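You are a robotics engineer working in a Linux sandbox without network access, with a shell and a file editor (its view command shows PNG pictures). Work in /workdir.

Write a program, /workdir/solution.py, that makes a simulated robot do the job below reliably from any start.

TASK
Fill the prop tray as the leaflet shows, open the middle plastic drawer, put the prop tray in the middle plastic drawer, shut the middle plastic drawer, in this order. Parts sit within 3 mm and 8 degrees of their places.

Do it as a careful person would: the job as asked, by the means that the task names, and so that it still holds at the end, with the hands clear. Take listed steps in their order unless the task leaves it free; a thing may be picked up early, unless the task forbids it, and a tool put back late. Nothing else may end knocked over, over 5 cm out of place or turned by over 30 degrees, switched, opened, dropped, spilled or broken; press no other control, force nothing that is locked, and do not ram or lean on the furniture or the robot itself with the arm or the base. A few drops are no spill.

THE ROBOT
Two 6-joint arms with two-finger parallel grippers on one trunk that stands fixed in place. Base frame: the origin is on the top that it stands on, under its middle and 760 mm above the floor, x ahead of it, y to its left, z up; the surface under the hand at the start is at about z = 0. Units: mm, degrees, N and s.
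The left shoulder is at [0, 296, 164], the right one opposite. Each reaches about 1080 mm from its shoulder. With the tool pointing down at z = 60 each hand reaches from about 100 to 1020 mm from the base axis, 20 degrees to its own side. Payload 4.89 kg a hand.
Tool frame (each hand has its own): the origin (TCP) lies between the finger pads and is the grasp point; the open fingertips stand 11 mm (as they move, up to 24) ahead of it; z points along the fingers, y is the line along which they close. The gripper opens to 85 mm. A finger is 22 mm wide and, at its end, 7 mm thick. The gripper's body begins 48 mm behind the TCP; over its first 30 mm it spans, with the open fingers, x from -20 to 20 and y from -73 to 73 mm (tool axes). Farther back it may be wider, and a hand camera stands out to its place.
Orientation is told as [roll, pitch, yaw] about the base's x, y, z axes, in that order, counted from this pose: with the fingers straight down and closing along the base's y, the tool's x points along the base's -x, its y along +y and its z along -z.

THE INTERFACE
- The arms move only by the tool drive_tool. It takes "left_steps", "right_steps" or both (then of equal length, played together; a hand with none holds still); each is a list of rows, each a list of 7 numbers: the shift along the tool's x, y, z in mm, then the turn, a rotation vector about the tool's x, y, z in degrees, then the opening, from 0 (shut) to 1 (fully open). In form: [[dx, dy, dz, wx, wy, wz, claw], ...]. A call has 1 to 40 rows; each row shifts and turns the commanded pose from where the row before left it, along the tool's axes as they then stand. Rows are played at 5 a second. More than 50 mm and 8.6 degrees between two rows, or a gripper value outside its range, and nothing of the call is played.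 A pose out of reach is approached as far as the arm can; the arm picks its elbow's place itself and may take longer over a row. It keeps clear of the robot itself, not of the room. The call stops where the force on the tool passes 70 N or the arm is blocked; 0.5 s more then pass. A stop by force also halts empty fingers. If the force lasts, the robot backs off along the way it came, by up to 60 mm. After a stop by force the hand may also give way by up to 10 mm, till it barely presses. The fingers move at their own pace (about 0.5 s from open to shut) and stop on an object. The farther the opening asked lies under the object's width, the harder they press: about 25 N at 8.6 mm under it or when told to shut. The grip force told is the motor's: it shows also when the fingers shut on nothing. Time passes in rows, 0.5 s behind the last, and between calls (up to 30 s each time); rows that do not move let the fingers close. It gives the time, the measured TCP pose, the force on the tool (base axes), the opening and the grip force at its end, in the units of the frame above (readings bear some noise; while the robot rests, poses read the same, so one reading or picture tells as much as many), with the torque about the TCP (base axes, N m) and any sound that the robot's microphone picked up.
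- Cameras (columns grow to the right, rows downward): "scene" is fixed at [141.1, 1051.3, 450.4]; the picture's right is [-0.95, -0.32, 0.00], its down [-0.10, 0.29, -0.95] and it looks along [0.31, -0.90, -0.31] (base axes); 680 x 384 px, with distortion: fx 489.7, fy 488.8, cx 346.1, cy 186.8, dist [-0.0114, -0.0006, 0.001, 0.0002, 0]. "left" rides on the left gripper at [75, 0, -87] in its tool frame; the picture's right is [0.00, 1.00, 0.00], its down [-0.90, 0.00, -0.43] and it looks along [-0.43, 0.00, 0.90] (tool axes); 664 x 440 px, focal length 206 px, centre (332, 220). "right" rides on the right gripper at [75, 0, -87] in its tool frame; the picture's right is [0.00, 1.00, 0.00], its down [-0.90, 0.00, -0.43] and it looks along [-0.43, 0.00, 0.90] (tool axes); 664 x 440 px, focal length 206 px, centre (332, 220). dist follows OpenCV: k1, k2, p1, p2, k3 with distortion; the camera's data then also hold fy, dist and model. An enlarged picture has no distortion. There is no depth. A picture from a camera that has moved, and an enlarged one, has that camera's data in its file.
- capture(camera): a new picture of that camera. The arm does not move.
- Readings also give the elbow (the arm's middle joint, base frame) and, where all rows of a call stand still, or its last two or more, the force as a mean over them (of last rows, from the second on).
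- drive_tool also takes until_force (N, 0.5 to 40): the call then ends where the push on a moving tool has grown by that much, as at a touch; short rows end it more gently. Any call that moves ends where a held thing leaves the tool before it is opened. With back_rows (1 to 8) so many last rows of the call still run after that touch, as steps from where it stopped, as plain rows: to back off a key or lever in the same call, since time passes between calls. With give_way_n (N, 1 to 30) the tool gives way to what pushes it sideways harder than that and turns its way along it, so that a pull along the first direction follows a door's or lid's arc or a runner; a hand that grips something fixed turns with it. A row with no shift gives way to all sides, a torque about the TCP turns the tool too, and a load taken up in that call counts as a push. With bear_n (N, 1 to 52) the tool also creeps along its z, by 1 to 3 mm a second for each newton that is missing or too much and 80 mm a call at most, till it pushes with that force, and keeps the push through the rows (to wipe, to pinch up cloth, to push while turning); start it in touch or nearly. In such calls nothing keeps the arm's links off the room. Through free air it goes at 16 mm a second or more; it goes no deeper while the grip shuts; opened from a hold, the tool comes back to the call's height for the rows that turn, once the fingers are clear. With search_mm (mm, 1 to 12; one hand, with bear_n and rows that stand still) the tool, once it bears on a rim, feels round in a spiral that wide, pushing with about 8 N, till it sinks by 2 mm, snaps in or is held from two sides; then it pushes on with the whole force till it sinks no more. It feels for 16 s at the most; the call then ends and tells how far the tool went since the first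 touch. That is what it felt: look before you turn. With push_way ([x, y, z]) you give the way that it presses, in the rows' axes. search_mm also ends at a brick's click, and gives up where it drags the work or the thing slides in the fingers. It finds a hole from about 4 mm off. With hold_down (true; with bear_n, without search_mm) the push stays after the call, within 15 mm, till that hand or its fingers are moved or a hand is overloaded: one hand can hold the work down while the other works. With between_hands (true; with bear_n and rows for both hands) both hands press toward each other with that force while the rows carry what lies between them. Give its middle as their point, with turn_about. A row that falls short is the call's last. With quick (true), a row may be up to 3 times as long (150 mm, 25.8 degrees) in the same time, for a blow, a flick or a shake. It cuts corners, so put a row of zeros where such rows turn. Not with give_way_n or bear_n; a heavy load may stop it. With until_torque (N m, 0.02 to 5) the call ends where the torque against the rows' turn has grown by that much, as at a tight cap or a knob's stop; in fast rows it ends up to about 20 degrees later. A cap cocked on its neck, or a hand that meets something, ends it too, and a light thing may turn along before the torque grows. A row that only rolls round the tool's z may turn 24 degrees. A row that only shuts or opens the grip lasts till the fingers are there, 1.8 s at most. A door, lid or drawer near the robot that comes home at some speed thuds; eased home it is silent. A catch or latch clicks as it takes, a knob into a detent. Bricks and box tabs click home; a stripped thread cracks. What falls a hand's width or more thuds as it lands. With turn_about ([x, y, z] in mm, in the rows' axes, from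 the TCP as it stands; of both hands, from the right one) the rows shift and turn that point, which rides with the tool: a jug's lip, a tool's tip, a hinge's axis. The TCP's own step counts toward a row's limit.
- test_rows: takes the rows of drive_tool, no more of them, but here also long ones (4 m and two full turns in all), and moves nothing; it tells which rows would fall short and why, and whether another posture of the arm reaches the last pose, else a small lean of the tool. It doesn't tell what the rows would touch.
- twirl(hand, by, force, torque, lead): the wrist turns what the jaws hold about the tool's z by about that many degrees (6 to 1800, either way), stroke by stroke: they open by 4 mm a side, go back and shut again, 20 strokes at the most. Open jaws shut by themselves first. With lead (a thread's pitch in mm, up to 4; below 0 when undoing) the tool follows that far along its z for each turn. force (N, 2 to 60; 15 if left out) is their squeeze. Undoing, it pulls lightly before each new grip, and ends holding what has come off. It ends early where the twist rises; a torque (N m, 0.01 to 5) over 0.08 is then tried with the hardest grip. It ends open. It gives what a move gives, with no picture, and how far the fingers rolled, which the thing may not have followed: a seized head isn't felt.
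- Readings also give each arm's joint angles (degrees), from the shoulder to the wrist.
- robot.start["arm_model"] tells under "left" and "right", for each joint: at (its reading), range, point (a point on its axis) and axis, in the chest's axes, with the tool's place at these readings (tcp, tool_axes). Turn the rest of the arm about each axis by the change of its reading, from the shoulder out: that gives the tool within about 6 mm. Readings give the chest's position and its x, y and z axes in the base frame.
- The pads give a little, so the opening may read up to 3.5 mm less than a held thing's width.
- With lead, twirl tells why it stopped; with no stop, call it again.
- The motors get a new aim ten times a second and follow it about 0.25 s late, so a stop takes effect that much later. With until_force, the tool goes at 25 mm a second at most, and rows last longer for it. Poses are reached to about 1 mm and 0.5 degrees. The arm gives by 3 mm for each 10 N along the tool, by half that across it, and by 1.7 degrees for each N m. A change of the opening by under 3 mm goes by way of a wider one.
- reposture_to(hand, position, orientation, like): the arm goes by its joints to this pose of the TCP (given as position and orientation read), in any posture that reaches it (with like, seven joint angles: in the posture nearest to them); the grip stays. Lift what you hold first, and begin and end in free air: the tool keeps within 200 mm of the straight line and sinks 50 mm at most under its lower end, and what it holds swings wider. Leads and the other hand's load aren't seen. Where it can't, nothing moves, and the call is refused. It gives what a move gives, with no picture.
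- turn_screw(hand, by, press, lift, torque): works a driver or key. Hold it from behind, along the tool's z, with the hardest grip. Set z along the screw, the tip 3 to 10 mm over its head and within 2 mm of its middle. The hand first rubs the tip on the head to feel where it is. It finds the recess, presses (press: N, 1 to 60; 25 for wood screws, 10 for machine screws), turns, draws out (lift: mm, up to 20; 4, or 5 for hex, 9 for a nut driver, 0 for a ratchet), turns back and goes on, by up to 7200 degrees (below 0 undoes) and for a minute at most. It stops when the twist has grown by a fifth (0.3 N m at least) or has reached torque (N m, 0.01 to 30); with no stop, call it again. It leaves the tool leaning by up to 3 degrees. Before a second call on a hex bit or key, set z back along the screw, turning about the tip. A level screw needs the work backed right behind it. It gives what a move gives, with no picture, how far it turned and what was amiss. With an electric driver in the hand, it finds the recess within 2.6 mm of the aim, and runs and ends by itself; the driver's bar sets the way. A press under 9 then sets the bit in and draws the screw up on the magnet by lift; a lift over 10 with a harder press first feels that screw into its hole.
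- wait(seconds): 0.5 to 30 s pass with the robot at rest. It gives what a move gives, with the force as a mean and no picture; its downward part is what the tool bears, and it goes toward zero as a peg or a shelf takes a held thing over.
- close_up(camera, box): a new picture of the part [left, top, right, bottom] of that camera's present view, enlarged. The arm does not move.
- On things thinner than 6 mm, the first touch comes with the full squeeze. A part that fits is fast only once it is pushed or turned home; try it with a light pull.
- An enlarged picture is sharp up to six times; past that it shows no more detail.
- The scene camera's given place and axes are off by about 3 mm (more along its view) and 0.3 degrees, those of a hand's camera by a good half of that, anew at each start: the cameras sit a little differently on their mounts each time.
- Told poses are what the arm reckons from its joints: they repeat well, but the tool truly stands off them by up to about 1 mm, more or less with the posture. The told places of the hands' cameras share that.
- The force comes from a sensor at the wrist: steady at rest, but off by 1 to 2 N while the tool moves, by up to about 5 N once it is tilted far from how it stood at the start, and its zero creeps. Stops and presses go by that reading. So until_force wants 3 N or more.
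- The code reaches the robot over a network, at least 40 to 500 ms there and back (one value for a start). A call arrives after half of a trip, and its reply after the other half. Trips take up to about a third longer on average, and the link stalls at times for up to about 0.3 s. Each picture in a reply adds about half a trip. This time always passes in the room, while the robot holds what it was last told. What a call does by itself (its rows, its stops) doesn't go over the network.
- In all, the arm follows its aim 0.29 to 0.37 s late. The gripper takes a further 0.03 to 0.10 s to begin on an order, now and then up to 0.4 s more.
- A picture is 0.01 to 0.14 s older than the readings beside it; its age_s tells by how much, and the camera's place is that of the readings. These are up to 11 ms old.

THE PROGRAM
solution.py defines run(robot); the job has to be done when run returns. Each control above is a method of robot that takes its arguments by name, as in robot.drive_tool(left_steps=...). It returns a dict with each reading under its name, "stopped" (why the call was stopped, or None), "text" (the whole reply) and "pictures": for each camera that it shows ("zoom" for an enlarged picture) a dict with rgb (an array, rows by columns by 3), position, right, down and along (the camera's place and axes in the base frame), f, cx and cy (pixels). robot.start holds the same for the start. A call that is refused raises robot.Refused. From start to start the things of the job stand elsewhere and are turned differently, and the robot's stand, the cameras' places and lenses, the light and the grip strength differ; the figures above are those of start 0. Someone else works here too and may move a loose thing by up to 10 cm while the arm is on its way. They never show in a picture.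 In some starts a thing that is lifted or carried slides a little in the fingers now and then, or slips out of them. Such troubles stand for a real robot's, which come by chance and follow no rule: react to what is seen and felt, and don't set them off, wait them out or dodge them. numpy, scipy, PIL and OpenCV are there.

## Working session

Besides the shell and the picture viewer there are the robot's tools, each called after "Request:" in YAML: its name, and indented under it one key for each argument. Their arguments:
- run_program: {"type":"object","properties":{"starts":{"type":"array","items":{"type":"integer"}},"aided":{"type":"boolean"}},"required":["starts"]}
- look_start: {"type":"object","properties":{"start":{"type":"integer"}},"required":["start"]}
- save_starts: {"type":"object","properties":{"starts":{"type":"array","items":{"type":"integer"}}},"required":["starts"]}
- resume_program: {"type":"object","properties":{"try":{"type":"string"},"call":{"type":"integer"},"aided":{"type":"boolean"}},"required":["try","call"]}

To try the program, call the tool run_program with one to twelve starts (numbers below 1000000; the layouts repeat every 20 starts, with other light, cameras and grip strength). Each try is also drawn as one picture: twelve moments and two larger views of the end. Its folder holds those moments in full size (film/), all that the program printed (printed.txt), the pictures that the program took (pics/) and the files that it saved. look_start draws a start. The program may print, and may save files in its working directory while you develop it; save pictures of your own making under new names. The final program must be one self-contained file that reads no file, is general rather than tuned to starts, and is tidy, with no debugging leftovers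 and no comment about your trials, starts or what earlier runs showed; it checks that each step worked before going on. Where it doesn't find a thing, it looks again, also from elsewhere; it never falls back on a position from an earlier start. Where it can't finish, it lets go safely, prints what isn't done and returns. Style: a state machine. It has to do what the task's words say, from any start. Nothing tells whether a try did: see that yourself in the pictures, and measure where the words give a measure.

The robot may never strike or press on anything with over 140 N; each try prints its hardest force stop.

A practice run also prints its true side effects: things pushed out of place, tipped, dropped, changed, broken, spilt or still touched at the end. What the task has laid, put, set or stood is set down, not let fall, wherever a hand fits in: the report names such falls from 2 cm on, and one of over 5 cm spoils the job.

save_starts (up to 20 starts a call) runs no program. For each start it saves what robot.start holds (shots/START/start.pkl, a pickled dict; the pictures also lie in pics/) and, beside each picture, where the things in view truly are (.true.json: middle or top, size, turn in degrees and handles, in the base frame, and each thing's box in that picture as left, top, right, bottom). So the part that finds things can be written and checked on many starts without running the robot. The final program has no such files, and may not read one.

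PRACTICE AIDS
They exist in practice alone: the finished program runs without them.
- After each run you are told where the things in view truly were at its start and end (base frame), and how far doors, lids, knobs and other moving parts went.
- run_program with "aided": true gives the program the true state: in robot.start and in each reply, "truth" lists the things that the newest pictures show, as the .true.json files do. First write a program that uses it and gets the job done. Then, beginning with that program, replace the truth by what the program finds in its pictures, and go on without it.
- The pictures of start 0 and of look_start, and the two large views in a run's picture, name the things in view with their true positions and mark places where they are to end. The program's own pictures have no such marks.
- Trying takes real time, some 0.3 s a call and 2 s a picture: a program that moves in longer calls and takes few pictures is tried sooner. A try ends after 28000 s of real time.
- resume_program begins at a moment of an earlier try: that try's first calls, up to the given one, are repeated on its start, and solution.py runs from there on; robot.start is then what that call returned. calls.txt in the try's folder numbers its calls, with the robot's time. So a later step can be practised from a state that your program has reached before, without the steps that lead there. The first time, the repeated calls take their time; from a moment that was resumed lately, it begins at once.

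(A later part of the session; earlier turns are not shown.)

```bash
cd /workdir && sed -n 330,760p solution.py
```

```text
def white_balance(picture):
    """The gains that undo a picture's colour cast.  The table top tells them, but its sheen alters its blue, so the
    white things have the last word on that."""
    gains = np.ones(3)
    for by_table in (True, True, False, False):
        view = View(picture, gains=gains)
        hue, sat, val = cv2.split(cv2.cvtColor(view.rgb, cv2.COLOR_RGB2HSV))
        red, green, blue = cv2.split(view.rgb / gains + 1e-3)
        lit = (val > 0.2) & view.open
        table = lit & between(hue, 15, 65) & (sat > 0.4)
        white = lit & (sat < 0.35) & (green > 0.8 * np.median(green[lit])) & (np.maximum(green, blue) < 0.97)
        if by_table and np.sum(table & ~view.burnt) > 2000:
            gains[0] = TABLE_RED / np.median((red / green)[table & ~view.burnt])
            gains[2] = (TABLE_BLUE / np.median((blue / green)[table])) ** 0.75
        elif not by_table and white.sum() > 1000:
            gains[2] = WHITE_BLUE / np.median((blue / green)[white])
    return gains


# ---------------------------------------------------------------- fitting outlines

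@dataclass
class Fit:
    pose: np.ndarray
    support: float  # the share of the visible outline that lies on an edge in the pictures
    seen: float     # the share of the outline that is visible


def outline(view, hulls, pose, spacing=2.0):
    """Points on the outline of convex pieces, with the outward normals in the picture."""
    polygons, found = [], []
    for hull in hulls:
        points = apply(pose, hull)
        pixels = view.project(points)
        order = cv2.convexHull(pixels.astype(np.float32), returnPoints=False).ravel()
        points, pixels = points[order], pixels[order]
        sides = np.roll(pixels, -1, axis=0) - pixels
        spans = np.linalg.norm(sides, axis=1) + 1e-9
        normals = sides[:, ::-1] * (1, -1) / spans[:, None]
        ends = np.cumsum(spans)
        step = max(spacing * view.f / length(points.mean(0) - view.pose[:3, 3]), 1.5, ends[-1] / 600)
        marks = np.arange(step / 2, ends[-1], step)
        side = np.searchsorted(ends, marks)
        share = 1 - (ends[side] - marks) / spans[side]
        found.append((points[side] + share[:, None] * (np.roll(points, -1, axis=0) - points)[side], normals[side]))
        polygons.append((normals, np.sum(normals * pixels, axis=1)))
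    kept = []
    for index, (points, normals) in enumerate(found):
        beside = view.project(points) + 0.3 * normals
        free = np.ones(len(points), bool)
        for walls, offsets in polygons[:index] + polygons[index + 1:]:
            free &= (beside @ walls.T - offsets).max(axis=1, initial=-1) > 0
        kept.append((points[free], normals[free]))
    return np.vstack([k[0] for k in kept]), np.vstack([k[1] for k in kept])


def peak_of(curves):
    """Where each row has its highest point, finer than a sample."""
    rows = np.arange(len(curves))
    best = 1 + np.argmax(curves[:, 1:-1], axis=1)
    before, at, after = (curves[rows, best + k] for k in (-1, 0, 1))
    return best + np.clip(0.5 * (after - before) / np.maximum(2 * at - before - after, 1e-9), -0.5, 0.5)


def find_edges(view, paint, pixels, normals, reach):
    """How far along each normal the paint ends, in pixels, and whether it does so within reach."""
    steps = np.arange(-np.ceil(reach) - 5, np.ceil(reach) + 5.1, 0.5)
    lines = pixels[:, None] + steps[:, None] * normals[:, None]
    rows = np.arange(len(pixels))
    nearness = np.clip(1 - 0.4 * (steps / reach) ** 2, 0, None) * (np.abs(steps) < reach + 1)
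    if paint in view.shades:
        fall = -ndimage.gaussian_filter1d(view.sample(view.shades[paint], lines), 1.2, axis=1, order=1)
        return steps[0] + peak_of(fall * nearness) / 2, (fall * nearness).max(axis=1) > 0.008
    fall = -ndimage.gaussian_filter1d(view.sample(view.paint(paint), lines), 4, axis=1, order=1, mode="nearest")
    rough = np.argmax(fall * nearness, axis=1)
    change = np.linalg.norm(ndimage.gaussian_filter1d(view.sample(view.tint, lines), 1.2, axis=1, order=1), axis=2)
    window = np.exp(-((steps - steps[rough][:, None]) / 3.5) ** 4)
    return steps[0] + peak_of(change * window) / 2, fall[rows, rough] > 0.05


ON_TABLE = (30, 30, 0, 0, 0, 30)  # how far a pose may be off: along, then about its own x, y and z


def fit_outline(views, hulls, paint, start, slack=ON_TABLE, reach=8.0, hidden=(), within=0.8, above=-np.inf):
    """Move a shape from its start pose until its outline lies on the edges in the views.

    Left out are the parts that the `hidden` hulls cover and those lower than `above` in the shape's frame.
    """
    scale = np.array(slack, float) * (1, 1, 1, *np.radians([1, 1, 1]))
    usable = [view.open & ~view.cover(hidden, grow=2) for view in views]
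    pose, total, support, seen = start, np.zeros(6), 0.0, 0.0
    for span in np.geomspace(reach, 1.5 * within, 5).repeat(2):
        slopes, misses, weights, good, visible, count = [], [], [], 0, 0, 0
        for view, mask in zip(views, usable):
            points, normals = outline(view, hulls, pose)
            pixels = view.project(points)
            count += len(points)
            keep = np.minimum(view.sample(mask, pixels - 4 * normals), view.sample(mask, pixels + 4 * normals)) > 0.99
            keep &= apply(inverse(pose), points)[:, 2] > above
            if not keep.any():
                continue
            points, normals, pixels = points[keep], normals[keep], pixels[keep]
            local = apply(inverse(view.pose), points)
            grain = np.maximum(local[:, 2], 20) / view.f
            offsets, found = find_edges(view, paint, pixels, normals, max(span / np.median(grain), 2.5))
            found &= view.sample(mask, pixels + (offsets[:, None] + 2) * normals) > 0.99
            outward = np.column_stack([normals, -np.sum(normals * local[:, :2], axis=1) / (grain * view.f)])
            outward = outward @ view.pose[:3, :3].T @ pose[:3, :3]
            miss = offsets * grain
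            slopes.append(np.hstack([outward, np.cross(apply(inverse(pose), points), outward)]) * scale)
            misses.append(miss)
            weights.append(found / (1 + (miss / np.maximum(span / 3, 0.7 * grain)) ** 2) ** 2 / (0.3 + grain ** 2))
            good += np.sum(found & (np.abs(miss) < np.maximum(within, 1.2 * grain)))
            visible += len(points)
        if visible < 8:
            return Fit(pose, 0.0, 0.0)
        slopes, misses, weights = np.vstack(slopes), np.hstack(misses), np.hstack(weights)
        step = np.linalg.solve((slopes.T * weights) @ slopes + np.eye(6), (slopes.T * weights) @ misses - total)
        total += step
        pose = pose @ shift(*(step * scale)[:3]) @ turn(*np.degrees(step * scale)[3:])
        support, seen = good / visible, visible / count
    return Fit(pose, float(support), float(seen))


FINGER_BOX = [202, 190, 462, 362]  # the part of a hand camera's view that shows the open fingers


def fit_mount(picture, gains=(1, 1, 1)):
    """Where a camera truly sits on its tool, from a picture of the open fingers."""
    view = View(picture, gains=gains)
    backs = [box((-8, 16), (side * 49, side * 70), (-2, -30)) for side in (-1, 1)]
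    view.open = ~view.cover(backs, view.tool)
    view.open[int(view.project(apply(view.tool, (0, 0, -18)))[1]):] = False
    fit = fit_outline([view], finger_pads(FULL_GAP), "finger", view.tool, (3, 3, 3, 0, 0, 0.3), 5, within=0.3)
    return Fit(inverse(fit.pose) @ view.pose, fit.support, fit.seen)


# ---------------------------------------------------------------- finding things

def mesh(xs, ys):
    return box(xs, ys, (0,)).reshape(len(xs), len(ys), 3)


CELL = 5.0
GRID = mesh(np.arange(40, 1100, CELL), np.arange(-900, 900, CELL))  # the table top


def chart(views, paint, z, grid):
    """A map from above: where the point at height z shows the paint in every view that sees it."""
    shown, seen = np.ones(grid.shape[:2], np.float32), np.zeros(grid.shape[:2], bool)
    for view in views:
        pixels = view.project(grid + z * UP)
        visible = view.sample(view.open, pixels) > 0.99
        shown = np.where(visible, np.minimum(shown, view.sample(view.paint(paint), pixels)), shown)
        seen |= visible
    return np.where(seen, shown, np.float32(0.5))


def frame(xs, ys, z, count=5):
    """Points round a level rectangle."""
    return np.vstack([box(np.linspace(*xs, count), ys, (z,)), box(xs, np.linspace(*ys, count)[1:-1], (z,))])


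def scan(views, paint, inside, outside, yaws, grid=GRID, least=0.3):
    """Poses that put the inside points on the paint and the outside points off it, the likeliest first."""
    probes = [(point, 1 / len(inside)) for point in inside] + [(point, -1 / len(outside)) for point in outside]
    rim, cell, (rows, columns) = 90, length(grid[1, 0] - grid[0, 0]), grid.shape[:2]
    charts = {z: np.pad(chart(views, paint, z, grid), rim) for z in {point[2] for point, _ in probes}}
    found = []
    for yaw in yaws:
        score, spin = np.zeros((rows, columns), np.float32), turn(z=yaw)
        for point, weight in probes:
            i, j = np.round(apply(spin, point)[:2] / cell).astype(int) + rim
            score += weight * charts[point[2]][i:i + rows, j:j + columns]
        best = np.unravel_index(score.argmax(), score.shape)
        found.append((score[best], flat(*grid[best][:2], yaw)))
    return [pose for score, pose in sorted(found, key=lambda item: -item[0]) if score > least]


def best_fit(views, hulls, paint, starts, least, **options):
    """The pose that fits best from any of the starts, or None if its support is under `least`."""
    fits = [fit_outline(views, hulls, paint, start, **options) for start in starts]
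    fits = [fit for fit in fits if fit.support >= least and fit.seen > 0.12]
    return max(fits, key=lambda fit: fit.support).pose if fits else None


def by_any_camera(find, views, *known):
    """What is found in all the views, or else in those of one hand alone."""
    poses = (find(part, *known) for part in (views, views[:len(views) // 2], views[len(views) // 2:]))
    return next((pose for pose in poses if pose is not None), None)


def find_cabinet(views):
    inside = box((35, 120), (-122, -60, 0, 60, 122), (40, 160, 270))
    outside = np.vstack([box((-5,), np.linspace(-120, 120, 7), (30,)), box((20,), (-150, 150), (30, 160, 270)),
                         box((70, 120), (-155, 155), (30, 270))])
    starts = scan(views, "white", inside, outside, range(-110, 111, 5))[:3]
    return best_fit(views, CABINET_BODY, "white", starts, 0.35, reach=25)


def find_leaflet(views):
    inside = np.vstack([box((z * 153 / 259,), np.linspace(-200, 200, 7), (z,)) for z in (10, 110, 245)])
    outside = np.vstack([box((z * 153 / 259,), (-235, 235), (z,)) for z in (10, 110, 245)]
                        + [box((-20,), np.linspace(-200, 200, 5), (10, 110))])
    starts = scan(views, "white", inside, outside, range(-90, 91, 5))[:3]
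    return best_fit(views, LEAFLET_SHEET, "white", starts, 0.3, reach=25, within=3)


def find_rack(views):
    inside = box(np.linspace(-56, 56, 5), np.linspace(-56, 56, 6), (12,))
    starts = scan(views, "wood", inside, frame((-82, 82), (-78, 78), 12), range(0, 180, 6))[:4]
    return best_fit(views, RACK_BODY, "wood", starts, 0.4, reach=12)


def spine_contrast(views, tray):
    """How plainly the tray's off-centre spine shows where this pose has it."""
    strip = apply(tray, box(np.arange(13, 34), (-75, -65, -55, -45, 45, 55, 65, 75), (22,))).reshape(21, 8, 3)
    total = 0.0
    for view in views:
        pixels = view.project(strip)
        if view.sample(view.open, pixels).min() > 0.99:
            total += np.median(view.sample(view.shades["blueness"], pixels), axis=1).std()
    return total


def fit_tray(views, start, hidden=(), slack=ON_TABLE):
    """Fit the tray's rim; the foot of its wall is lost in shadow."""
    return fit_outline(views, TRAY_BODY, "coolness", start, slack, 12, hidden, above=TRAY_RIM - 1)


def find_tray(views, known=None):
    """The tray on the table.  Its outline is the same after a half turn: the spine or the known pose decides."""
    starts = scan(views, "thing", frame((-98, 98), (-80, 80), 15, 7), frame((-122, 122), (-104, 104), 15),
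                  range(0, 180, 6))[:3]
    tray = best_fit(views, TRAY_BODY, "slate", starts, 0.5 if known is None else 0.28, reach=15)  # toys hide its rim
    if tray is None:
        return None
    both = (tray, tray @ turn(z=180))
    if known is None:
        whole = [view for view in views if view.sample(view.open, view.project(apply(tray, TRAY_BODY[0]))).min() > 0.99]
        return max(both, key=lambda pose: spine_contrast(whole or views, pose))
    return max(both, key=lambda pose: pose[:3, 0] @ known[:3, 0])


def top_face(kind):
    return (kind.points[kind.points[:, 2] > 0],)


def fit_part(views, kind, start, slack=ON_TABLE, reach=8.0, hidden=()):
    """Fit a divider's bright top face, or a toy's outline; its shadowed foot counts only if little else shows."""
    if kind in STRIPS:
        return fit_outline(views, top_face(kind), "blueness", start, slack, reach, hidden, 0.6)
    if kind is POD:
        fits = [fit_outline(views, kind.hulls, paint, start, (*slack[:5], 0), reach, hidden, 1.2)
                for paint in ("lid", "blueness")]
        return max(fits, key=lambda fit: fit.support)
    foot = -np.inf if kind is UPTURNED else 4 - kind.size[2] / 2
    fit = fit_outline(views, kind.hulls, kind.paint, start, slack, reach, hidden, 1.2, foot)
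    return fit if fit.seen > 0.1 else fit_outline(views, kind.hulls, kind.paint, start, slack, reach, hidden, 2)


def is_cocked(view, kind, level, hidden):
    """Whether a toy's outline is better explained with one end raised than by a level fit."""
    fit = max((fit_part([view], kind, level.pose @ turn(y=pitch), (30, 30, 0, 0, 30, 30), hidden=hidden)
               for pitch in (0, -20, 20)), key=lambda fit: fit.support)
    return abs(fit.pose[2, 0]) > 0.16 and fit.support > level.support + 0.02


def overlap(view, kind, pose, patch, hidden):
    """How well a pose explains a patch of paint, from 0 to 1; the blurred edge does not count."""
    cover = view.cover(kind.hulls, pose) & view.open & ~hidden
    core, halo = ndimage.binary_erosion(cover, iterations=2), ndimage.binary_dilation(cover)
    return (core & patch).sum() / max(core.sum(), 1) * (halo & patch).sum() / patch.sum()


def find_toys(views, kind, screens):
    """The poses of the toys of a kind that lie on the table; `screens` are hulls that hide or mimic them."""
    found, height = [], kind.size[2] / 2
    for view in views:
        hidden = view.cover(screens, grow=1)
        paint = ndimage.binary_fill_holes(ndimage.binary_closing(view.paint(kind.paint))) & view.open & ~hidden
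        _, labels, stats, _ = cv2.connectedComponentsWithStats(paint.astype(np.uint8))
        for label in np.flatnonzero(stats[1:, cv2.CC_STAT_AREA] >= 20) + 1:
            patch = labels == label
            spots = view.lift(np.argwhere(patch)[:, ::-1], height + kind.points[:, 2].mean())[:, :2]
            middle, area = spots.mean(axis=0), cv2.contourArea(cv2.convexHull(spots.astype(np.float32)))
            if not 0.25 < area / (kind.size[0] * kind.size[1]) < 2.5 or length(middle) > 1100:
                continue
            axis = np.linalg.eigh(np.cov(spots.T))[1][:, 1]
            for extra in {360: (0, 180), 180: (0, 60, 120), 1: (0,)}[kind.period]:
                start = flat(*middle, np.degrees(np.arctan2(axis[1], axis[0])) + extra, height)
                fit = fit_part([view], kind, start, reach=14, hidden=screens)
                merit = fit.support * overlap(view, kind, fit.pose, patch, hidden)
                if merit > 0.5:
                    steepness = (view.pose[2, 3] - height) / apart(view.pose, fit.pose)
                    found.append((merit * steepness * min(fit.seen, 0.5), fit.pose))
    poses = []
    for _, pose in sorted(found, key=lambda item: -item[0]):
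        if all(apart(pose, other) > 35 for other in poses):
            poses.append(pose)
    return poses


def fit_divider(views, kind, start, slack=(3, 3, 0, 0, 0, 2), reach=4.0, hidden=()):
    """Fit a divider that stands on edge, beginning at the brightest line near the start."""
    lines = apply(start, box(np.linspace(-0.4, 0.4, 15) * kind.size[0], np.arange(-24, 25) * reach / 12, (10,)))
    profile = sum(np.median(view.sample(view.shades["blueness"], view.project(lines.reshape(15, -1, 3))), axis=0)
                  for view in views)
    ridge = -ndimage.gaussian_filter1d(profile, 15 / reach, order=2)[12:-12]
    return fit_part(views, kind, start @ shift(y=(ridge.argmax() - 12) * reach / 12), slack, reach, hidden)


def find_dividers(view, rack):
    """The kinds and poses of the dividers that stand in the rack."""
    found = []
    for y in (-45, 0, 45):
        for kind in (LONG, SHORT):
            fit = fit_divider([view], kind, rack @ shift(0, y, 22), reach=6)
            if fit.support > 0.8 and fit.seen > 0.7:
                found.append((kind, fit.pose))
                break
    return found


def is_tray_wall(tray, pose):
    """Whether what looks like a standing divider is one of the tray's own walls."""
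    top = apply(inverse(tray) @ pose, box((-20, 20), (0,), (10,)))
    return any(between(top, wall.min(axis=0), wall.max(axis=0) + 5 * UP).all() for wall in TRAY_WALLS)


def find_stray(views, kind, spot, tray, screens, others):
    """The form and pose of a part near a spot, or None.  It may lie on, behind or beside the hulls of `others`."""
    grid, found = mesh(*(np.arange(at - 170, at + 170, 1.5) for at in spot[:2])), []
    roll = 15 if kind in (*DIVIDERS, BAR) else 0  # that of a round part does not show
    for view in views:
        shown = ndimage.binary_dilation(view.paint(kind.paint), iterations=8)
        view.open &= ~view.cover(screens, grow=1) & (shown | ~view.cover(others, grow=1))
    forms = [form for form in (kind, *TOPPLED.values(), UPTURNED) if form.name == kind.name]
    for form, floor in itertools.product(forms, (0, TRAY_FLOOR, RACK_TOP, TRAY_RIM, 32)):
        face = top_face(form)[0] if form in STRIPS else form.points
        middle, (x, y, _) = floor + form.size[2] / 2, np.array(form.size) / 2
        z = middle + face[:, 2].mean()
        inside = box(np.linspace(3 - x, x - 3, 12), {-y // 2 + 1, 0, y // 2}, (z,))
        outside = frame((-x - 4, x + 4), (-y - 4, y + 4), z, 6)
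        poses = scan(views, form.paint, inside, outside, range(0, min(form.period, 180), 2), grid, 0.1)
        starts = poses[:2]
        for pose in poses:
            if all(abs(wrap(askew(pose, start), 180)) > 25 for start in starts):
                starts.append(pose)
        for pose, extra in itertools.product(starts, range(0, form.period, 180)):
            level = fit_part(views, form, pose @ flat(0, 0, extra, middle), reach=min(2 * y, 10))
            free = fit_part(views, form, level.pose, (30, 30, 10, roll, 10, 30), min(2 * y, 8))
            found += [(fit.support * min(1, fit.seen + 0.5) + bonus, form, fit.pose)
                      for fit, bonus in ((level, 0.06), (free, 0))
                      if not (form in DIVIDERS and is_tray_wall(tray, fit.pose))]
    merit, form, pose = max(found, key=lambda item: item[0], default=(0, None, None))
    return (form, shift(z=max(0, form.size[2] / 2 - pose[2, 3])) @ pose) if merit > 0.6 else None


# ---------------------------------------------------------------- the arms and what they keep clear of

def cross(a, b):
    return np.array([a[1] * b[2] - a[2] * b[1], a[2] * b[0] - a[0] * b[2], a[0] * b[1] - a[1] * b[0]])


def balls(points, radius):
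    """Rows of x, y, z and radius."""
    return np.column_stack([points, np.broadcast_to(radius, len(points))])


def moved(pose, spheres):
    return balls(apply(pose, spheres[:, :3]), spheres[:, 3])


def hand_balls(gap):
    """The gripper with its camera, in the tool's frame."""
    half, tip, knuckle = gap / 2, tip_reach(gap), -68 - gap / 4
    finger = [(7, half + 3.5, tip - 4, 4), (4, half + 6.5, tip - 13, 7), (4, half + 6.5, tip - 27, 7),
              (8, half + 8, tip - 47, 12), (6, half + 22, tip - 50, 10),
              (5, half / 2 + 41, (tip - 50 + knuckle) / 2, 11), (3, 54 + gap / 12, knuckle, 13)]
    body = [(0, -18, -78, 27), (0, 18, -78, 27), (0, 0, -118, 41), (0, 0, -150, 41), (0, 0, -182, 42),
            (0, 0, -214, 42), (82, 0, -101, 24), (52, 0, -116, 14), (-42, 0, -96, 20), (-42, 0, -116, 20)]
    return np.array([(a * x, b * y, z, r) for x, y, z, r in finger for a in (-1, 1) for b in (-1, 1)] + body)


class Arm:
    """One arm, worked out as a right arm (the left one is its mirror image)."""

    def __init__(self, model, chest):
        points = np.array(model["point"]) + chest
        across = np.array(model["axis"][1])
        self.base = points[0]
        self.mirror = np.array([1.0, -np.sign(self.base[1]), 1.0])
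        sideways = (points - self.base) @ across
        planar = points - np.outer(sideways, across)
        self.shoulder_side, self.elbow_side, self.wrist_side = np.abs(sideways[[1, 3, 5]])
        self.upper, self.fore = length(planar[3] - planar[1]), length(planar[4] - planar[3])
        to_tcp = np.array(model["tcp"]) + chest - points[5]
        self.wrist, self.tool = abs(to_tcp @ model["axis"][5]), abs(to_tcp @ model["axis"][6])
        self.limits = np.delete(np.array(model["range"], float), 2, axis=0) + (2, -2)
        self.limits[2], self.limits[4] = (10, 159), (20, 145)  # short of stretching out and of folding up
        self.flipped = False  # whether the wrist stands over a level tool, instead of hanging under it

    def posture(self, pose):
        """The arm as balls with its tool at this pose, and the least travel left in a joint; None if out of reach."""
        x, z = pose[:3, 0] * self.mirror, pose[:3, 2] * self.mirror
        hub = (pose[:3, 3] - self.base) * self.mirror - self.tool * z
        radius = np.hypot(hub[0], hub[1])
        if radius < self.wrist_side + 30:
            return None
        pan = np.arctan2(hub[1], hub[0]) - np.arcsin(self.wrist_side / radius)
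        out, side = np.array([np.cos(pan), np.sin(pan), 0.0]), np.array([-np.sin(pan), np.cos(pan), 0.0])
        link = unit(cross(side, z) if self.flipped else cross(z, side))
        wrist = hub - self.wrist * link
        r, h = wrist @ out, wrist[2]
        cosine = (r * r + h * h - self.upper ** 2 - self.fore ** 2) / (2 * self.upper * self.fore)
        if abs(cosine) > 1:
            return None
        bend = np.arccos(cosine)
        lean = np.arctan2(r, h) - np.arctan2(self.fore * np.sin(bend), self.upper + self.fore * cosine)
        joints = np.degrees([pan, lean, bend, lean + bend + np.arctan2(link[2], link @ out),
                             np.arccos(z @ side), np.arctan2(cross(link, -x) @ z, link @ -x)])
        travel = min((joints - self.limits[:, 0]).min(), (self.limits[:, 1] - joints).min())
        elbow = self.upper * (np.sin(lean) * out + np.cos(lean) * UP)
        knee = r * out + h * UP + self.elbow_side * side
        chain = np.vstack([
            balls([hub, hub - 22 * z, (hub + wrist) / 2, wrist - 20 * link, (wrist + knee) / 2, knee - 20 * side], 50),
            balls(np.linspace(knee, elbow + self.elbow_side * side, 8), (46, 46, 46, 46, 46, 46, 52, 70)),
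            balls(np.linspace(elbow, 0 * UP, 6) + self.shoulder_side * side, (78, 58, 58, 58, 58, 78)),
            balls([0 * UP, -100 * UP], 78)])
```

```bash
cd /workdir && sed -n 760,1230p solution.py
```

```text
            balls([0 * UP, -100 * UP], 78)])
        return balls(chain[:, :3] * self.mirror + self.base, chain[:, 3]), travel


def spacing(first, second):
    """The least room between two sets of balls."""
    return (np.linalg.norm(first[:, None, :3] - second[:, :3], axis=2) - first[:, 3:] - second[:, 3]).min()


class Solid:
    """A convex obstacle."""
    FACETS = np.array([unit(v) for v in itertools.product(range(-2, 3), repeat=3) if 2 in np.abs(v)])

    def __init__(self, points, pose=np.eye(4)):
        self.normals = np.vstack([self.FACETS, ConvexHull(points).equations[:, :3]]) @ pose[:3, :3].T
        self.offsets = (apply(pose, points) @ self.normals.T).max(axis=0)

    def distances(self, points):
        return (points @ self.normals.T - self.offsets).max(axis=1)

    def spacing(self, spheres):
        return (self.distances(spheres[:, :3]) - spheres[:, 3]).min()


def leeway(solids, spheres, poses):
    """The least room between any of the solids and these balls at any of the poses."""
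    spheres = np.vstack([moved(pose, spheres) for pose in poses])
    return min(solid.spacing(spheres) for solid in solids)


CAMERA_POSTS = {"post": box((50, 225), (-780, -600), (0, 530)),  # they stand by the robot's trunk
                "mast": box((-200, 15), (-25, 25), (0, 900)),
                "foot": np.vstack([box((-200, 68), (-28, 28), (0, 86)), box((-35, 35), (-50, 50), (0, 48))])}
CLUTTER_TOP = 68.0  # nothing loose on the table is higher
NO_LOAD = np.zeros((0, 4))


def lean_and_twist(pose):
    """A tool's pose as a turn about the upright, followed by a lean (a rotation vector)."""
    axis = cross(-UP, pose[:3, 2])
    lean = unit(axis) * np.degrees(np.arctan2(length(axis), -pose[2, 2]))
    return lean, yaw_of(turn(*-lean) @ pose @ DOWN)


def shares(rows, ease=0):
    """How much of a way is done after each row; easing in and out takes so many rows more."""
    count = int(max(np.ceil(rows), 1)) + ease
    paces = np.minimum(np.minimum(np.arange(count) + 1, count - np.arange(count)), ease + 1)
    return np.cumsum(paces) / paces.sum()


def blend(start, goal, share):
    return shift(*(goal - start)[:3, 3] * share) @ start @ turn(*rotation_of(inverse(start) @ goal) * share)


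def straight(start, goal, step=30.0, angle=7.0):
    """Poses from start (left out) to goal."""
    return [blend(start, goal, share) for share in shares(max(apart(start, goal) / step, askew(start, goal) / angle))]


def swing(start, goal, centre, long_way):
    """Poses that lead round a centre from start (left out) to goal, easing in and out."""
    ends = []
    for pose in (start, goal):
        x, y, _ = pose[:3, 3] - centre
        lean, twist = lean_and_twist(pose)
        ends.append(np.array([np.hypot(x, y), np.arctan2(y, x), pose[2, 3], twist, *lean]))
    change = ends[1] - ends[0]
    change[3] = wrap(change[3]) - long_way * np.copysign(360, wrap(change[3]))
    far = length(change[:3] * (1, max(ends[0][0], ends[1][0]), 1))
    poses = []
    for share in shares(max(far / 40, (abs(change[3]) + length(change[4:])) / 8), 1):
        radius, bearing, z, twist, *lean = ends[0] + share * change
        poses.append(shift(centre[0] + radius * np.cos(bearing), centre[1] + radius * np.sin(bearing), z)
                     @ turn(*lean) @ turn(z=twist) @ DOWN)
    return poses


class Room:
    """Tells where one hand may be, with its fingers as they stand and what it holds, and finds it a way."""

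    def __init__(self, arm, other_arm, solids, gap=FULL_GAP, load=NO_LOAD):
        self.arm, self.other_arm, self.solids = arm, other_arm, list(solids)
        self.hand = np.vstack([hand_balls(gap), load])

    def lowest(self, pose):
        return (self.hand[:, :3] @ pose[2, :3] - self.hand[:, 3]).min() + pose[2, 3]

    def raised(self, pose, floor):
        return shift(z=max(0.0, floor - self.lowest(pose))) @ pose

    def clearance(self, pose):
        """The least room round hand and arm; the arm is asked for more, since it is known less well."""
        posture = self.arm.posture(pose)
        if posture is None:
            return -np.inf
        (arm, travel), hand = posture, moved(pose, self.hand)
        body = np.vstack([hand, arm + (0, 0, 0, 5)])
        return min(3 * travel, spacing(body, self.other_arm) - 20, spacing(hand, arm[6:]), spacing(arm[:6], arm[14:]),
                   (arm[:6, 2] - arm[:6, 3]).min() - CLUTTER_TOP, *(solid.spacing(body) for solid in self.solids))

    def allows(self, poses, margin=8.0, floor=-np.inf):
        return all(self.lowest(pose) >= floor and self.clearance(pose) >= margin for pose in poses)

    def route(self, start, goal, floor=CLUTTER_TOP):
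        """Poses that lead up, over and down from start to goal, as low as there is room; None if there are none."""
        if self.clearance(goal) < 0:
            return None
        tightest = min(self.clearance(start), self.clearance(goal), 24.0)
        margin = max(min(tightest / 2, tightest - 2), -15.0)
        twists = [lean_and_twist(pose)[1] for pose in (start, goal)]
        detours = [[]] + [[flat(x, np.copysign(y, self.arm.base[1]), twist) @ DOWN for twist in twists]
                          for x, y in ((360, 170), (420, 0))]
        for stops, extra in itertools.product(detours, (6, 60, 140, 240, 330)):
            corners = [self.raised(pose, floor + extra) for pose in (start, *stops, goal)]
            path, descent = straight(start, corners[0]), straight(corners[-1], goal)
            if not self.allows(path + descent, margin):
                continue
            for a, b in zip(corners, corners[1:]):
                legs = (swing(a, b, self.arm.base, long_way) for long_way in (False, True))
                leg = next((leg for leg in legs if self.allows(leg, margin, floor)), None)
                if leg is None:
                    break
                path += leg
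            else:
                return path + descent
        return None


# ---------------------------------------------------------------- driving the robot

class Rig:
    """The robot, with its latest readings."""

    def __init__(self, robot):
        self.robot, self.reading = robot, robot.start
        self.arms = {hand: Arm(robot.start["arm_model"][hand], robot.start["chest position"]) for hand in HANDS}
        self.mount = dict.fromkeys(HANDS, Fit(MOUNT, 0.4, 0.0))
        self.gains = {hand: white_balance(robot.start["pictures"][hand]) for hand in HANDS}
        self.aim = {hand: self.pose(hand) for hand in HANDS}  # the commanded pose, as far as it can be reckoned
        self.doubt = dict.fromkeys(HANDS, 1.0)                # the variance of its position
        self.opening = dict.fromkeys(HANDS, FULL_GAP)

    def pose(self, hand):
        pose = shift(*self.reading[hand + "_position"])
        pose[:3, :3] = Rotation.from_euler("xyz", self.reading[hand + "_orientation"], degrees=True).as_matrix()
        return pose @ DOWN

    def gap(self, hand):
        return float(np.clip(self.reading[hand + "_finger_gap"], 0, FULL_GAP))

    def holds(self, hand):
        return self.gap(hand) > self.opening[hand] + 1.5

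    def follow(self, hand, poses, **options):
        """Play a path.  Returns why it was stopped, or None."""
        rows, at = [], self.aim[hand]
        for pose in poses:  # the robot rounds each row, so the next one makes up for that
            step = inverse(at) @ pose
            way, twist = np.round(step[:3, 3], 1), np.round(rotation_of(step), 2)
            rows.append([*way.tolist(), *twist.tolist(), self.opening[hand] / FULL_GAP])
            at = at @ shift(*way) @ turn(*twist)
        for first in range(0, len(rows), 40):
            self.reading = self.robot.drive_tool(**{hand + "_steps": rows[first:first + 40]}, **options)
            if self.reading["stopped"]:
                break
        self._reckon(hand, self.pose(hand) if "bear_n" in options else poses[-1])
        return self.reading["stopped"]

    def _reckon(self, hand, goal):
        """The joints stick and slip round the commanded pose: making up for all of that would only double it."""
        pose = self.pose(hand)
        if self.reading["stopped"] or apart(pose, goal) > 6:
            self.aim[hand], self.doubt[hand] = pose, 0.05
            return
        doubt = self.doubt[hand] + 0.005 + (0.002 * apart(self.aim[hand], goal)) ** 2
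        share = doubt / (doubt + 0.12)
        self.aim[hand], self.doubt[hand] = blend(goal, pose, 0.15), doubt * (1 - share)
        self.aim[hand][:3, 3] = blend(goal, pose, share)[:3, 3]

    def move(self, hand, goal, step=15.0, **options):
        return self.follow(hand, straight(self.aim[hand], goal, step, min(step, 7.0)), **options)

    def glide(self, hand, poses, step=10.0, **options):
        """Play a path slowly, easing to a halt at its corners and wherever a call has to end."""
        path = [self.aim[hand]] + poses
        legs = [np.hstack([(b - a)[:3, 3], 4 * rotation_of(b @ inverse(a))]) / step for a, b in zip(path, poses)]
        marks = np.cumsum([0] + [length(leg) for leg in legs])
        corners = (mark for mark, a, b in zip(marks[1:], legs, legs[1:]) if unit(a) @ unit(b) < 0.8)
        halts = [0, *(mark for mark in corners if 0.5 < mark < marks[-1] - 0.5), marks[-1]]
        for begin, end in zip(halts, halts[1:]):
            cuts = np.linspace(begin, end, int((end - begin) / 36) + 2)
            for a, b in zip(cuts, cuts[1:]):
                places = np.interp(a + (b - a) * shares(b - a, 3), marks, np.arange(len(path)) * (1 - 1e-9))
                if self.follow(hand, [blend(path[int(at)], path[int(at) + 1], at % 1) for at in places], **options):
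                    return self.reading["stopped"]
        return None

    def rest(self, hand, rows=2, **options):
        self.follow(hand, [self.aim[hand]] * rows, **options)

    def grip(self, hand, gap):
        self.opening[hand] = float(np.clip(gap, 0, FULL_GAP))
        self.rest(hand)

    def reposture(self, hand, goal, flipped):
        """Go to a pose by the joints, with the wrist flipped or not."""
        angles = Rotation.from_matrix((goal @ DOWN)[:3, :3]).as_euler("xyz", degrees=True)
        self.reading = self.robot.reposture_to(hand=hand, position=goal[:3, 3].tolist(), orientation=angles.tolist(),
                                               like=[0, 0, 0, 90, *((-20, -40) if flipped else (90, 50)), 0])
        self.aim[hand], self.arms[hand].flipped = self.pose(hand), self.reading[hand + "_joint angles"][5] < 0

    def look(self, hand, points=None):
        """A view from a hand's camera, enlarged to the given points if there are any."""
        if self.opening[hand] == FULL_GAP and self.mount[hand].support < 0.7:
            self._calibrate(hand)
        if points is not None:
            local = apply(inverse(self.pose(hand) @ MOUNT), points)
            pixels = np.clip(LENS_CENTRE + LENS_F * local[:, :2] / np.maximum(local[:, 2:], 1), 0, 2 * LENS_CENTRE)
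            share = max(((np.ptp(pixels, axis=0) / 2 + 6) / LENS_CENTRE).max(), 1 / 5)
            if share < 0.9:
                half = LENS_CENTRE * share
                middle = np.clip((pixels.min(axis=0) + pixels.max(axis=0)) / 2, half, 2 * LENS_CENTRE - half)
                part = [int(round(v)) for v in (*(middle - half), *(middle + half))]
                return self._view(hand, self.robot.close_up(camera=hand, box=part)["pictures"]["zoom"])
        return self._view(hand, self.robot.capture(camera=hand)["pictures"][hand])

    def _calibrate(self, hand):
        """Learn where the camera sits, unless the open fingers were made out better before another background."""
        fit = fit_mount(self.robot.close_up(camera=hand, box=FINGER_BOX)["pictures"]["zoom"], self.gains[hand])
        best = max(fit, self.mount[hand], key=lambda fit: fit.support)
        self.mount[hand] = Fit(best.pose, best.support + 0.02, best.seen)

    def _view(self, hand, picture):
        return View(picture, self.mount[hand].pose, self.gap(hand), self.gains[hand])


# ---------------------------------------------------------------- what is known of the table

@dataclass(frozen=True, eq=False)
class Place:
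    """Where the leaflet has a part, in the tray's frame."""
    kind: Kind
    x: float
    y: float
    offset: float = 0.0  # a part that can roll only one way is aimed so far the other way

    @property
    def pose(self):
        return shift(self.x, self.y, TRAY_FLOOR + self.kind.size[2] / 2)


LEAFLET = (Place(LONG, -41, 28.8), Place(LONG, -41, -28.8),
           Place(SHORT, 64, -28.8),
           Place(EGGPLANT, -41, 0), Place(PEPPER, -41, 57.6), Place(CARROT, -41, -57.6),
           Place(BAR, 64, 0), Place(POD, 64, 57.6), Place(LEMON, 64, -57.6, 0.9))


class Scene:
    """Where the things have been seen, and the room that they leave."""

    def __init__(self):
        self.views = []   # of the whole table
        self.cabinet = self.leaflet = self.rack = self.tray = None
        self.drawer_out = 0.0
        self.stock = {}   # kind: poses of the loose parts
        self.spares = []  # poses of the doubles that are left alone
        self.filled = {}  # place: how the part lies in it

    def furniture(self):
        """The tall obstacles, by name."""
        solids = {name: Solid(points) for name, points in CAMERA_POSTS.items()}
        if self.leaflet is not None:
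            solids["leaflet"] = Solid(LEAFLET_STAND, self.leaflet)
        if self.cabinet is not None:
            drawer = self.cabinet @ shift(-self.drawer_out)
            solids.update(cabinet=Solid(CABINET_SHELL, self.cabinet), handle=Solid(HANDLE, drawer),
                          low_handle=Solid(LOW_HANDLE, self.cabinet), top_handle=Solid(TOP_HANDLE, self.cabinet))
            if self.drawer_out > 5:
                solids["drawer"] = Solid(np.vstack([DRAWER_RIM, DRAWER_RIM - 66 * UP]), drawer)
        return solids

    def pulled_out(self, drawer):
        """How far a drawer in this pose is open."""
        return max(0.0, -(inverse(self.cabinet) @ drawer)[0, 3])

    def move_rack(self, pose):
        for kind in DIVIDERS:
            self.stock[kind] = [pose @ inverse(self.rack) @ divider for divider in self.stock.get(kind, [])]
        self.rack = pose

    def unfilled(self):
        return [place for place in LEAFLET if place not in self.filled]

    def settled_parts(self):
        """The kinds and hulls of the parts in the tray and in the rack."""
        parts = [(place.kind, self.tray @ place.pose @ miss) for place, miss in self.filled.items()]
        parts += [(kind, pose) for kind in DIVIDERS for pose in self.stock.get(kind, [])]
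        return [(kind, apply(pose, kind.body)) for kind, pose in parts]

    def fittings(self):
        """The low obstacles whose shape is known: the tray and the rack, with what is in them."""
        return [Solid(*RACK_BODY, self.rack @ shift(z=-2)), *(Solid(hull) for _, hull in self.settled_parts()),
                *(Solid(wall, self.tray) for wall in (*TRAY_WALLS, TAB_BODY))]

    def in_the_way(self, kind, pose, kinds=BULKY, reach=25.0):
        """The place of a part of these kinds that leaves the fingers no room at a part in this pose, or None."""
        middle = apply(pose, box(np.linspace(-0.3, 0.3, 5) * kind.size[0], (0,), (0,)))
        room = {place: Solid(place.kind.body, self.tray @ place.pose).distances(middle).min()
                for place in self.filled if place.kind in kinds}
        return min((place for place in room if room[place] < reach + kind.width / 2), key=room.get, default=None)

    def screens(self):
        """Hulls of what hides or mimics the parts: the cabinet, the leaflet and the blocks under the cabinet."""
        blocks = [apply(self.cabinet, box((-8, 60), (side * 78, side * 160), (0, 30))) for side in (-1, 1)]
        return [apply(self.cabinet, CABINET_SHELL), apply(self.leaflet, LEAFLET_STAND), *blocks]

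    def under_cabinet(self, points):
        x, y, _ = apply(inverse(self.cabinet), points).T
        return bool(np.any((x > 22) & (np.abs(y) < 90)))

    def crowding(self, points, taken):
        """How many of these points may meet unknown things; `taken` is the hull of the part that is wanted."""
        free = points[:, 2] > CLUTTER_TOP
        free |= lies_over(self.rack, points, 84, 78) | lies_over(self.tray, points, 124, 106)
        known = [(taken, -np.inf), (apply(self.rack, box((-72, 72), (-66, 66), (0, 33))), 35),
                 (apply(self.tray, box((-109, 109), (-91, 91), (0, 40))), 57)]
        for view in self.views:
            pixels = view.project(points)
            free |= view.sample(view.paint("table") & view.open, pixels) > 0.5
            for hull, top in known:
                polygon = cv2.convexHull(view.project(hull).astype(np.float32))
                free |= (points[:, 2] > top) & [cv2.pointPolygonTest(polygon, tuple(at), False) > 0 for at in pixels]
        return int(np.sum(~free))

    def free_spots(self, radius, near, taken):
        """Points with bare table all round them, the nearest first, and none by the points that are `taken`."""
        votes = np.zeros(GRID.shape[:2])
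        for view in self.views:
            steepness = view.pose[2, 3] / np.linalg.norm(GRID - view.pose[:3, 3], axis=2)
            votes += steepness ** 6 * view.sample(view.open * (view.paint("table") - 0.7), view.project(GRID + 5 * UP))
        votes[lies_over(self.tray, GRID, 110, 92)] = 0
        for point in taken:
            votes[lies_over(shift(*point), GRID, 50, 50)] = 0
        space = ndimage.distance_transform_edt(votes > 0.01) * CELL
        return sorted(GRID[::3, ::3][space[::3, ::3] > radius], key=lambda spot: length(spot - near))


# ---------------------------------------------------------------- the job

CELL_WIDTH = 54.6                 # between two dividers
CRAMPED = 3.0                     # the least room that a hand needs by the tray
TRAVEL = 205.0                    # how far the drawer is pulled out
PULL_POINT = shift(-2, 0, 185.7)  # in the cabinet's frame, with the drawer shut
PUSH_POINT = shift(-5, 0, 179)    # likewise
TRAY_STOWED = shift(120, 0, 122)  # likewise

REST = {"left": flat(380, 430, 0, 400) @ DOWN, "right": flat(400, -380, 0, 400) @ DOWN}
LOOKOUTS = (((340, 240, 0), (560, 215, 0)),  # rounds of x, y to the hand's own side, and twist
            ((420, 130, -45), (620, 300, 40)),
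            ((400, 420, 45), (660, 110, -70)))
PATIENCE = 60  # states that may pass without progress, and again after each of three tries to stow the tray


class State(Enum):
    SURVEY = auto()
    INSPECT = auto()
    PICK = auto()
    PLACE = auto()
    ADJUST = auto()
    ROLL_BACK = auto()
    OPEN = auto()
    STOW = auto()
    SHUT = auto()
    RECOVER = auto()
    SEARCH = auto()
    DRAW_OUT = auto()
    SLIDE_CLEAR = auto()
    HAND_OVER = auto()
    UNLOAD = auto()
    MOVE_TRAY = auto()
    SET_ASIDE = auto()
    WITHDRAW = auto()
    END = auto()


@dataclass
class Grasp:
    hand: str
    kind: Kind
    thing: np.ndarray     # the thing's pose before it is taken
    tool: np.ndarray      # the tool's pose in the thing's frame
    width: float          # the thing's width between the fingers
    gap: float            # their opening on the way in
    direct: bool = False  # whether the thing can go to its place in this grasp

    @property
    def load(self):
        """The thing as balls in the tool's frame."""
        radius = max(self.kind.size[1:]) / 2
        reach = max(self.kind.size[0] / 2 - radius + 5, 0)
        return moved(inverse(self.tool), balls(box(np.linspace(-reach, reach, 5), (0,), (0,)), radius))


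def bounds(kind, pose, margin):
    return apply(pose, block(*(np.array(kind.size) + 2 * margin)))


def amiss(miss, distance, angle):
    return length(miss[:2, 3]) > distance or abs(yaw_of(miss)) > angle


def nearest_turn(kind, pose, like):
    """Of the poses in which a thing looks the same, the one that is turned most like another."""
    return pose @ turn(z=round(yaw_of(inverse(pose) @ like) / kind.period) * kind.period)


def width_across(kind, spin):
    return kind.size[0] if spin % 180 == 90 else kind.width


def tool_on(kind, spin, slide=0.0, pitch=0.0, roll=0.0, higher=0.0):
    """A tool's pose in the frame of the thing that it holds.  Held higher, the bar is taken by a corner."""
    up, back = (0, higher) if kind is BAR else (higher, 0)
    return (shift(kind.grip_x + slide, 0, up) @ turn(z=spin) @ turn(x=roll) @ turn(y=pitch) @ DOWN
            @ shift(z=-back - kind.grip_z - tip_reach(width_across(kind, spin))))


def tool_on_tab(spin):
    """A tool's pose in the frame of the tray that it holds."""
    return shift(23, 0, 30) @ turn(z=spin) @ DOWN @ shift(z=-tip_reach(6))


def tips_on(kind, tool):
    """The tool at the height at which its shut fingertips lie on top of the thing."""
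    return at_height(tool, kind.size[2] / 2 + tip_reach(0))


def holds_on(kind):
    """The ways to hold a thing, the plainest first: pitch, roll, spin, slide along it and extra height."""
    if kind in STRIPS:
        end = kind.size[0] / 2 - 11
        slides = (20, -20, end, -end) if kind is TOPPLED[SHORT] else (0, end / 2, -end / 2, end, -end)
        return itertools.product((0,), (0,), (0, 180), slides, (0, 7.5) if kind in DIVIDERS else (0,))
    pitches = (0, -20, 20, -35, 35, -50, 50)
    if kind in (BAR, TOPPLED[BAR]):
        holds = itertools.product(pitches, range(0, 360, 90), (0, -16, 16, -26, 26), (0, 8))
        return ((pitch, 0, spin, slide, higher) for pitch, spin, slide, higher in holds
                if not (spin % 180 and slide) and (kind is not BAR or not higher or (spin % 180 and abs(pitch) > 30)))
    if kind is TOPPLED[POD]:  # from the side of its lid, so that it can be stood up
        return ((pitch * (1 - spin // 90), 0, spin, 0, higher)
                for pitch, spin, higher in itertools.product((35, 45, 55, 25), (0, 180), (0, 5, 9)))
    if kind is UPTURNED:  # from any side, so that it can be tipped over
        return itertools.product((35, -35, 45, -45, 55, -55), (0,), range(0, 360, 30), (0,), (0, 6))
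    rolls, spins = ((0,), range(0, 360, 30)) if kind is POD else ((0, -15, 15, -30, 30), (0, 180))
    return itertools.product(pitches, rolls, spins, (0,), (0, 6))


def backed_off(pose, height=100.0):
    """The pose on the tool's own axis from which it comes in."""
    return pose @ shift(z=min((height - pose[2, 3]) / min(pose[2, 2], -0.3), 0))


def sloped(slope):
    """The tool pointing along x and so far below level, with its camera on top."""
    return turn(y=slope - 90) @ DOWN @ turn(z=180)


def finger_skin(gap):
    """Points on the outside of the fingers and their links, in the tool's frame."""
    half, tip = gap / 2, tip_reach(gap)
```

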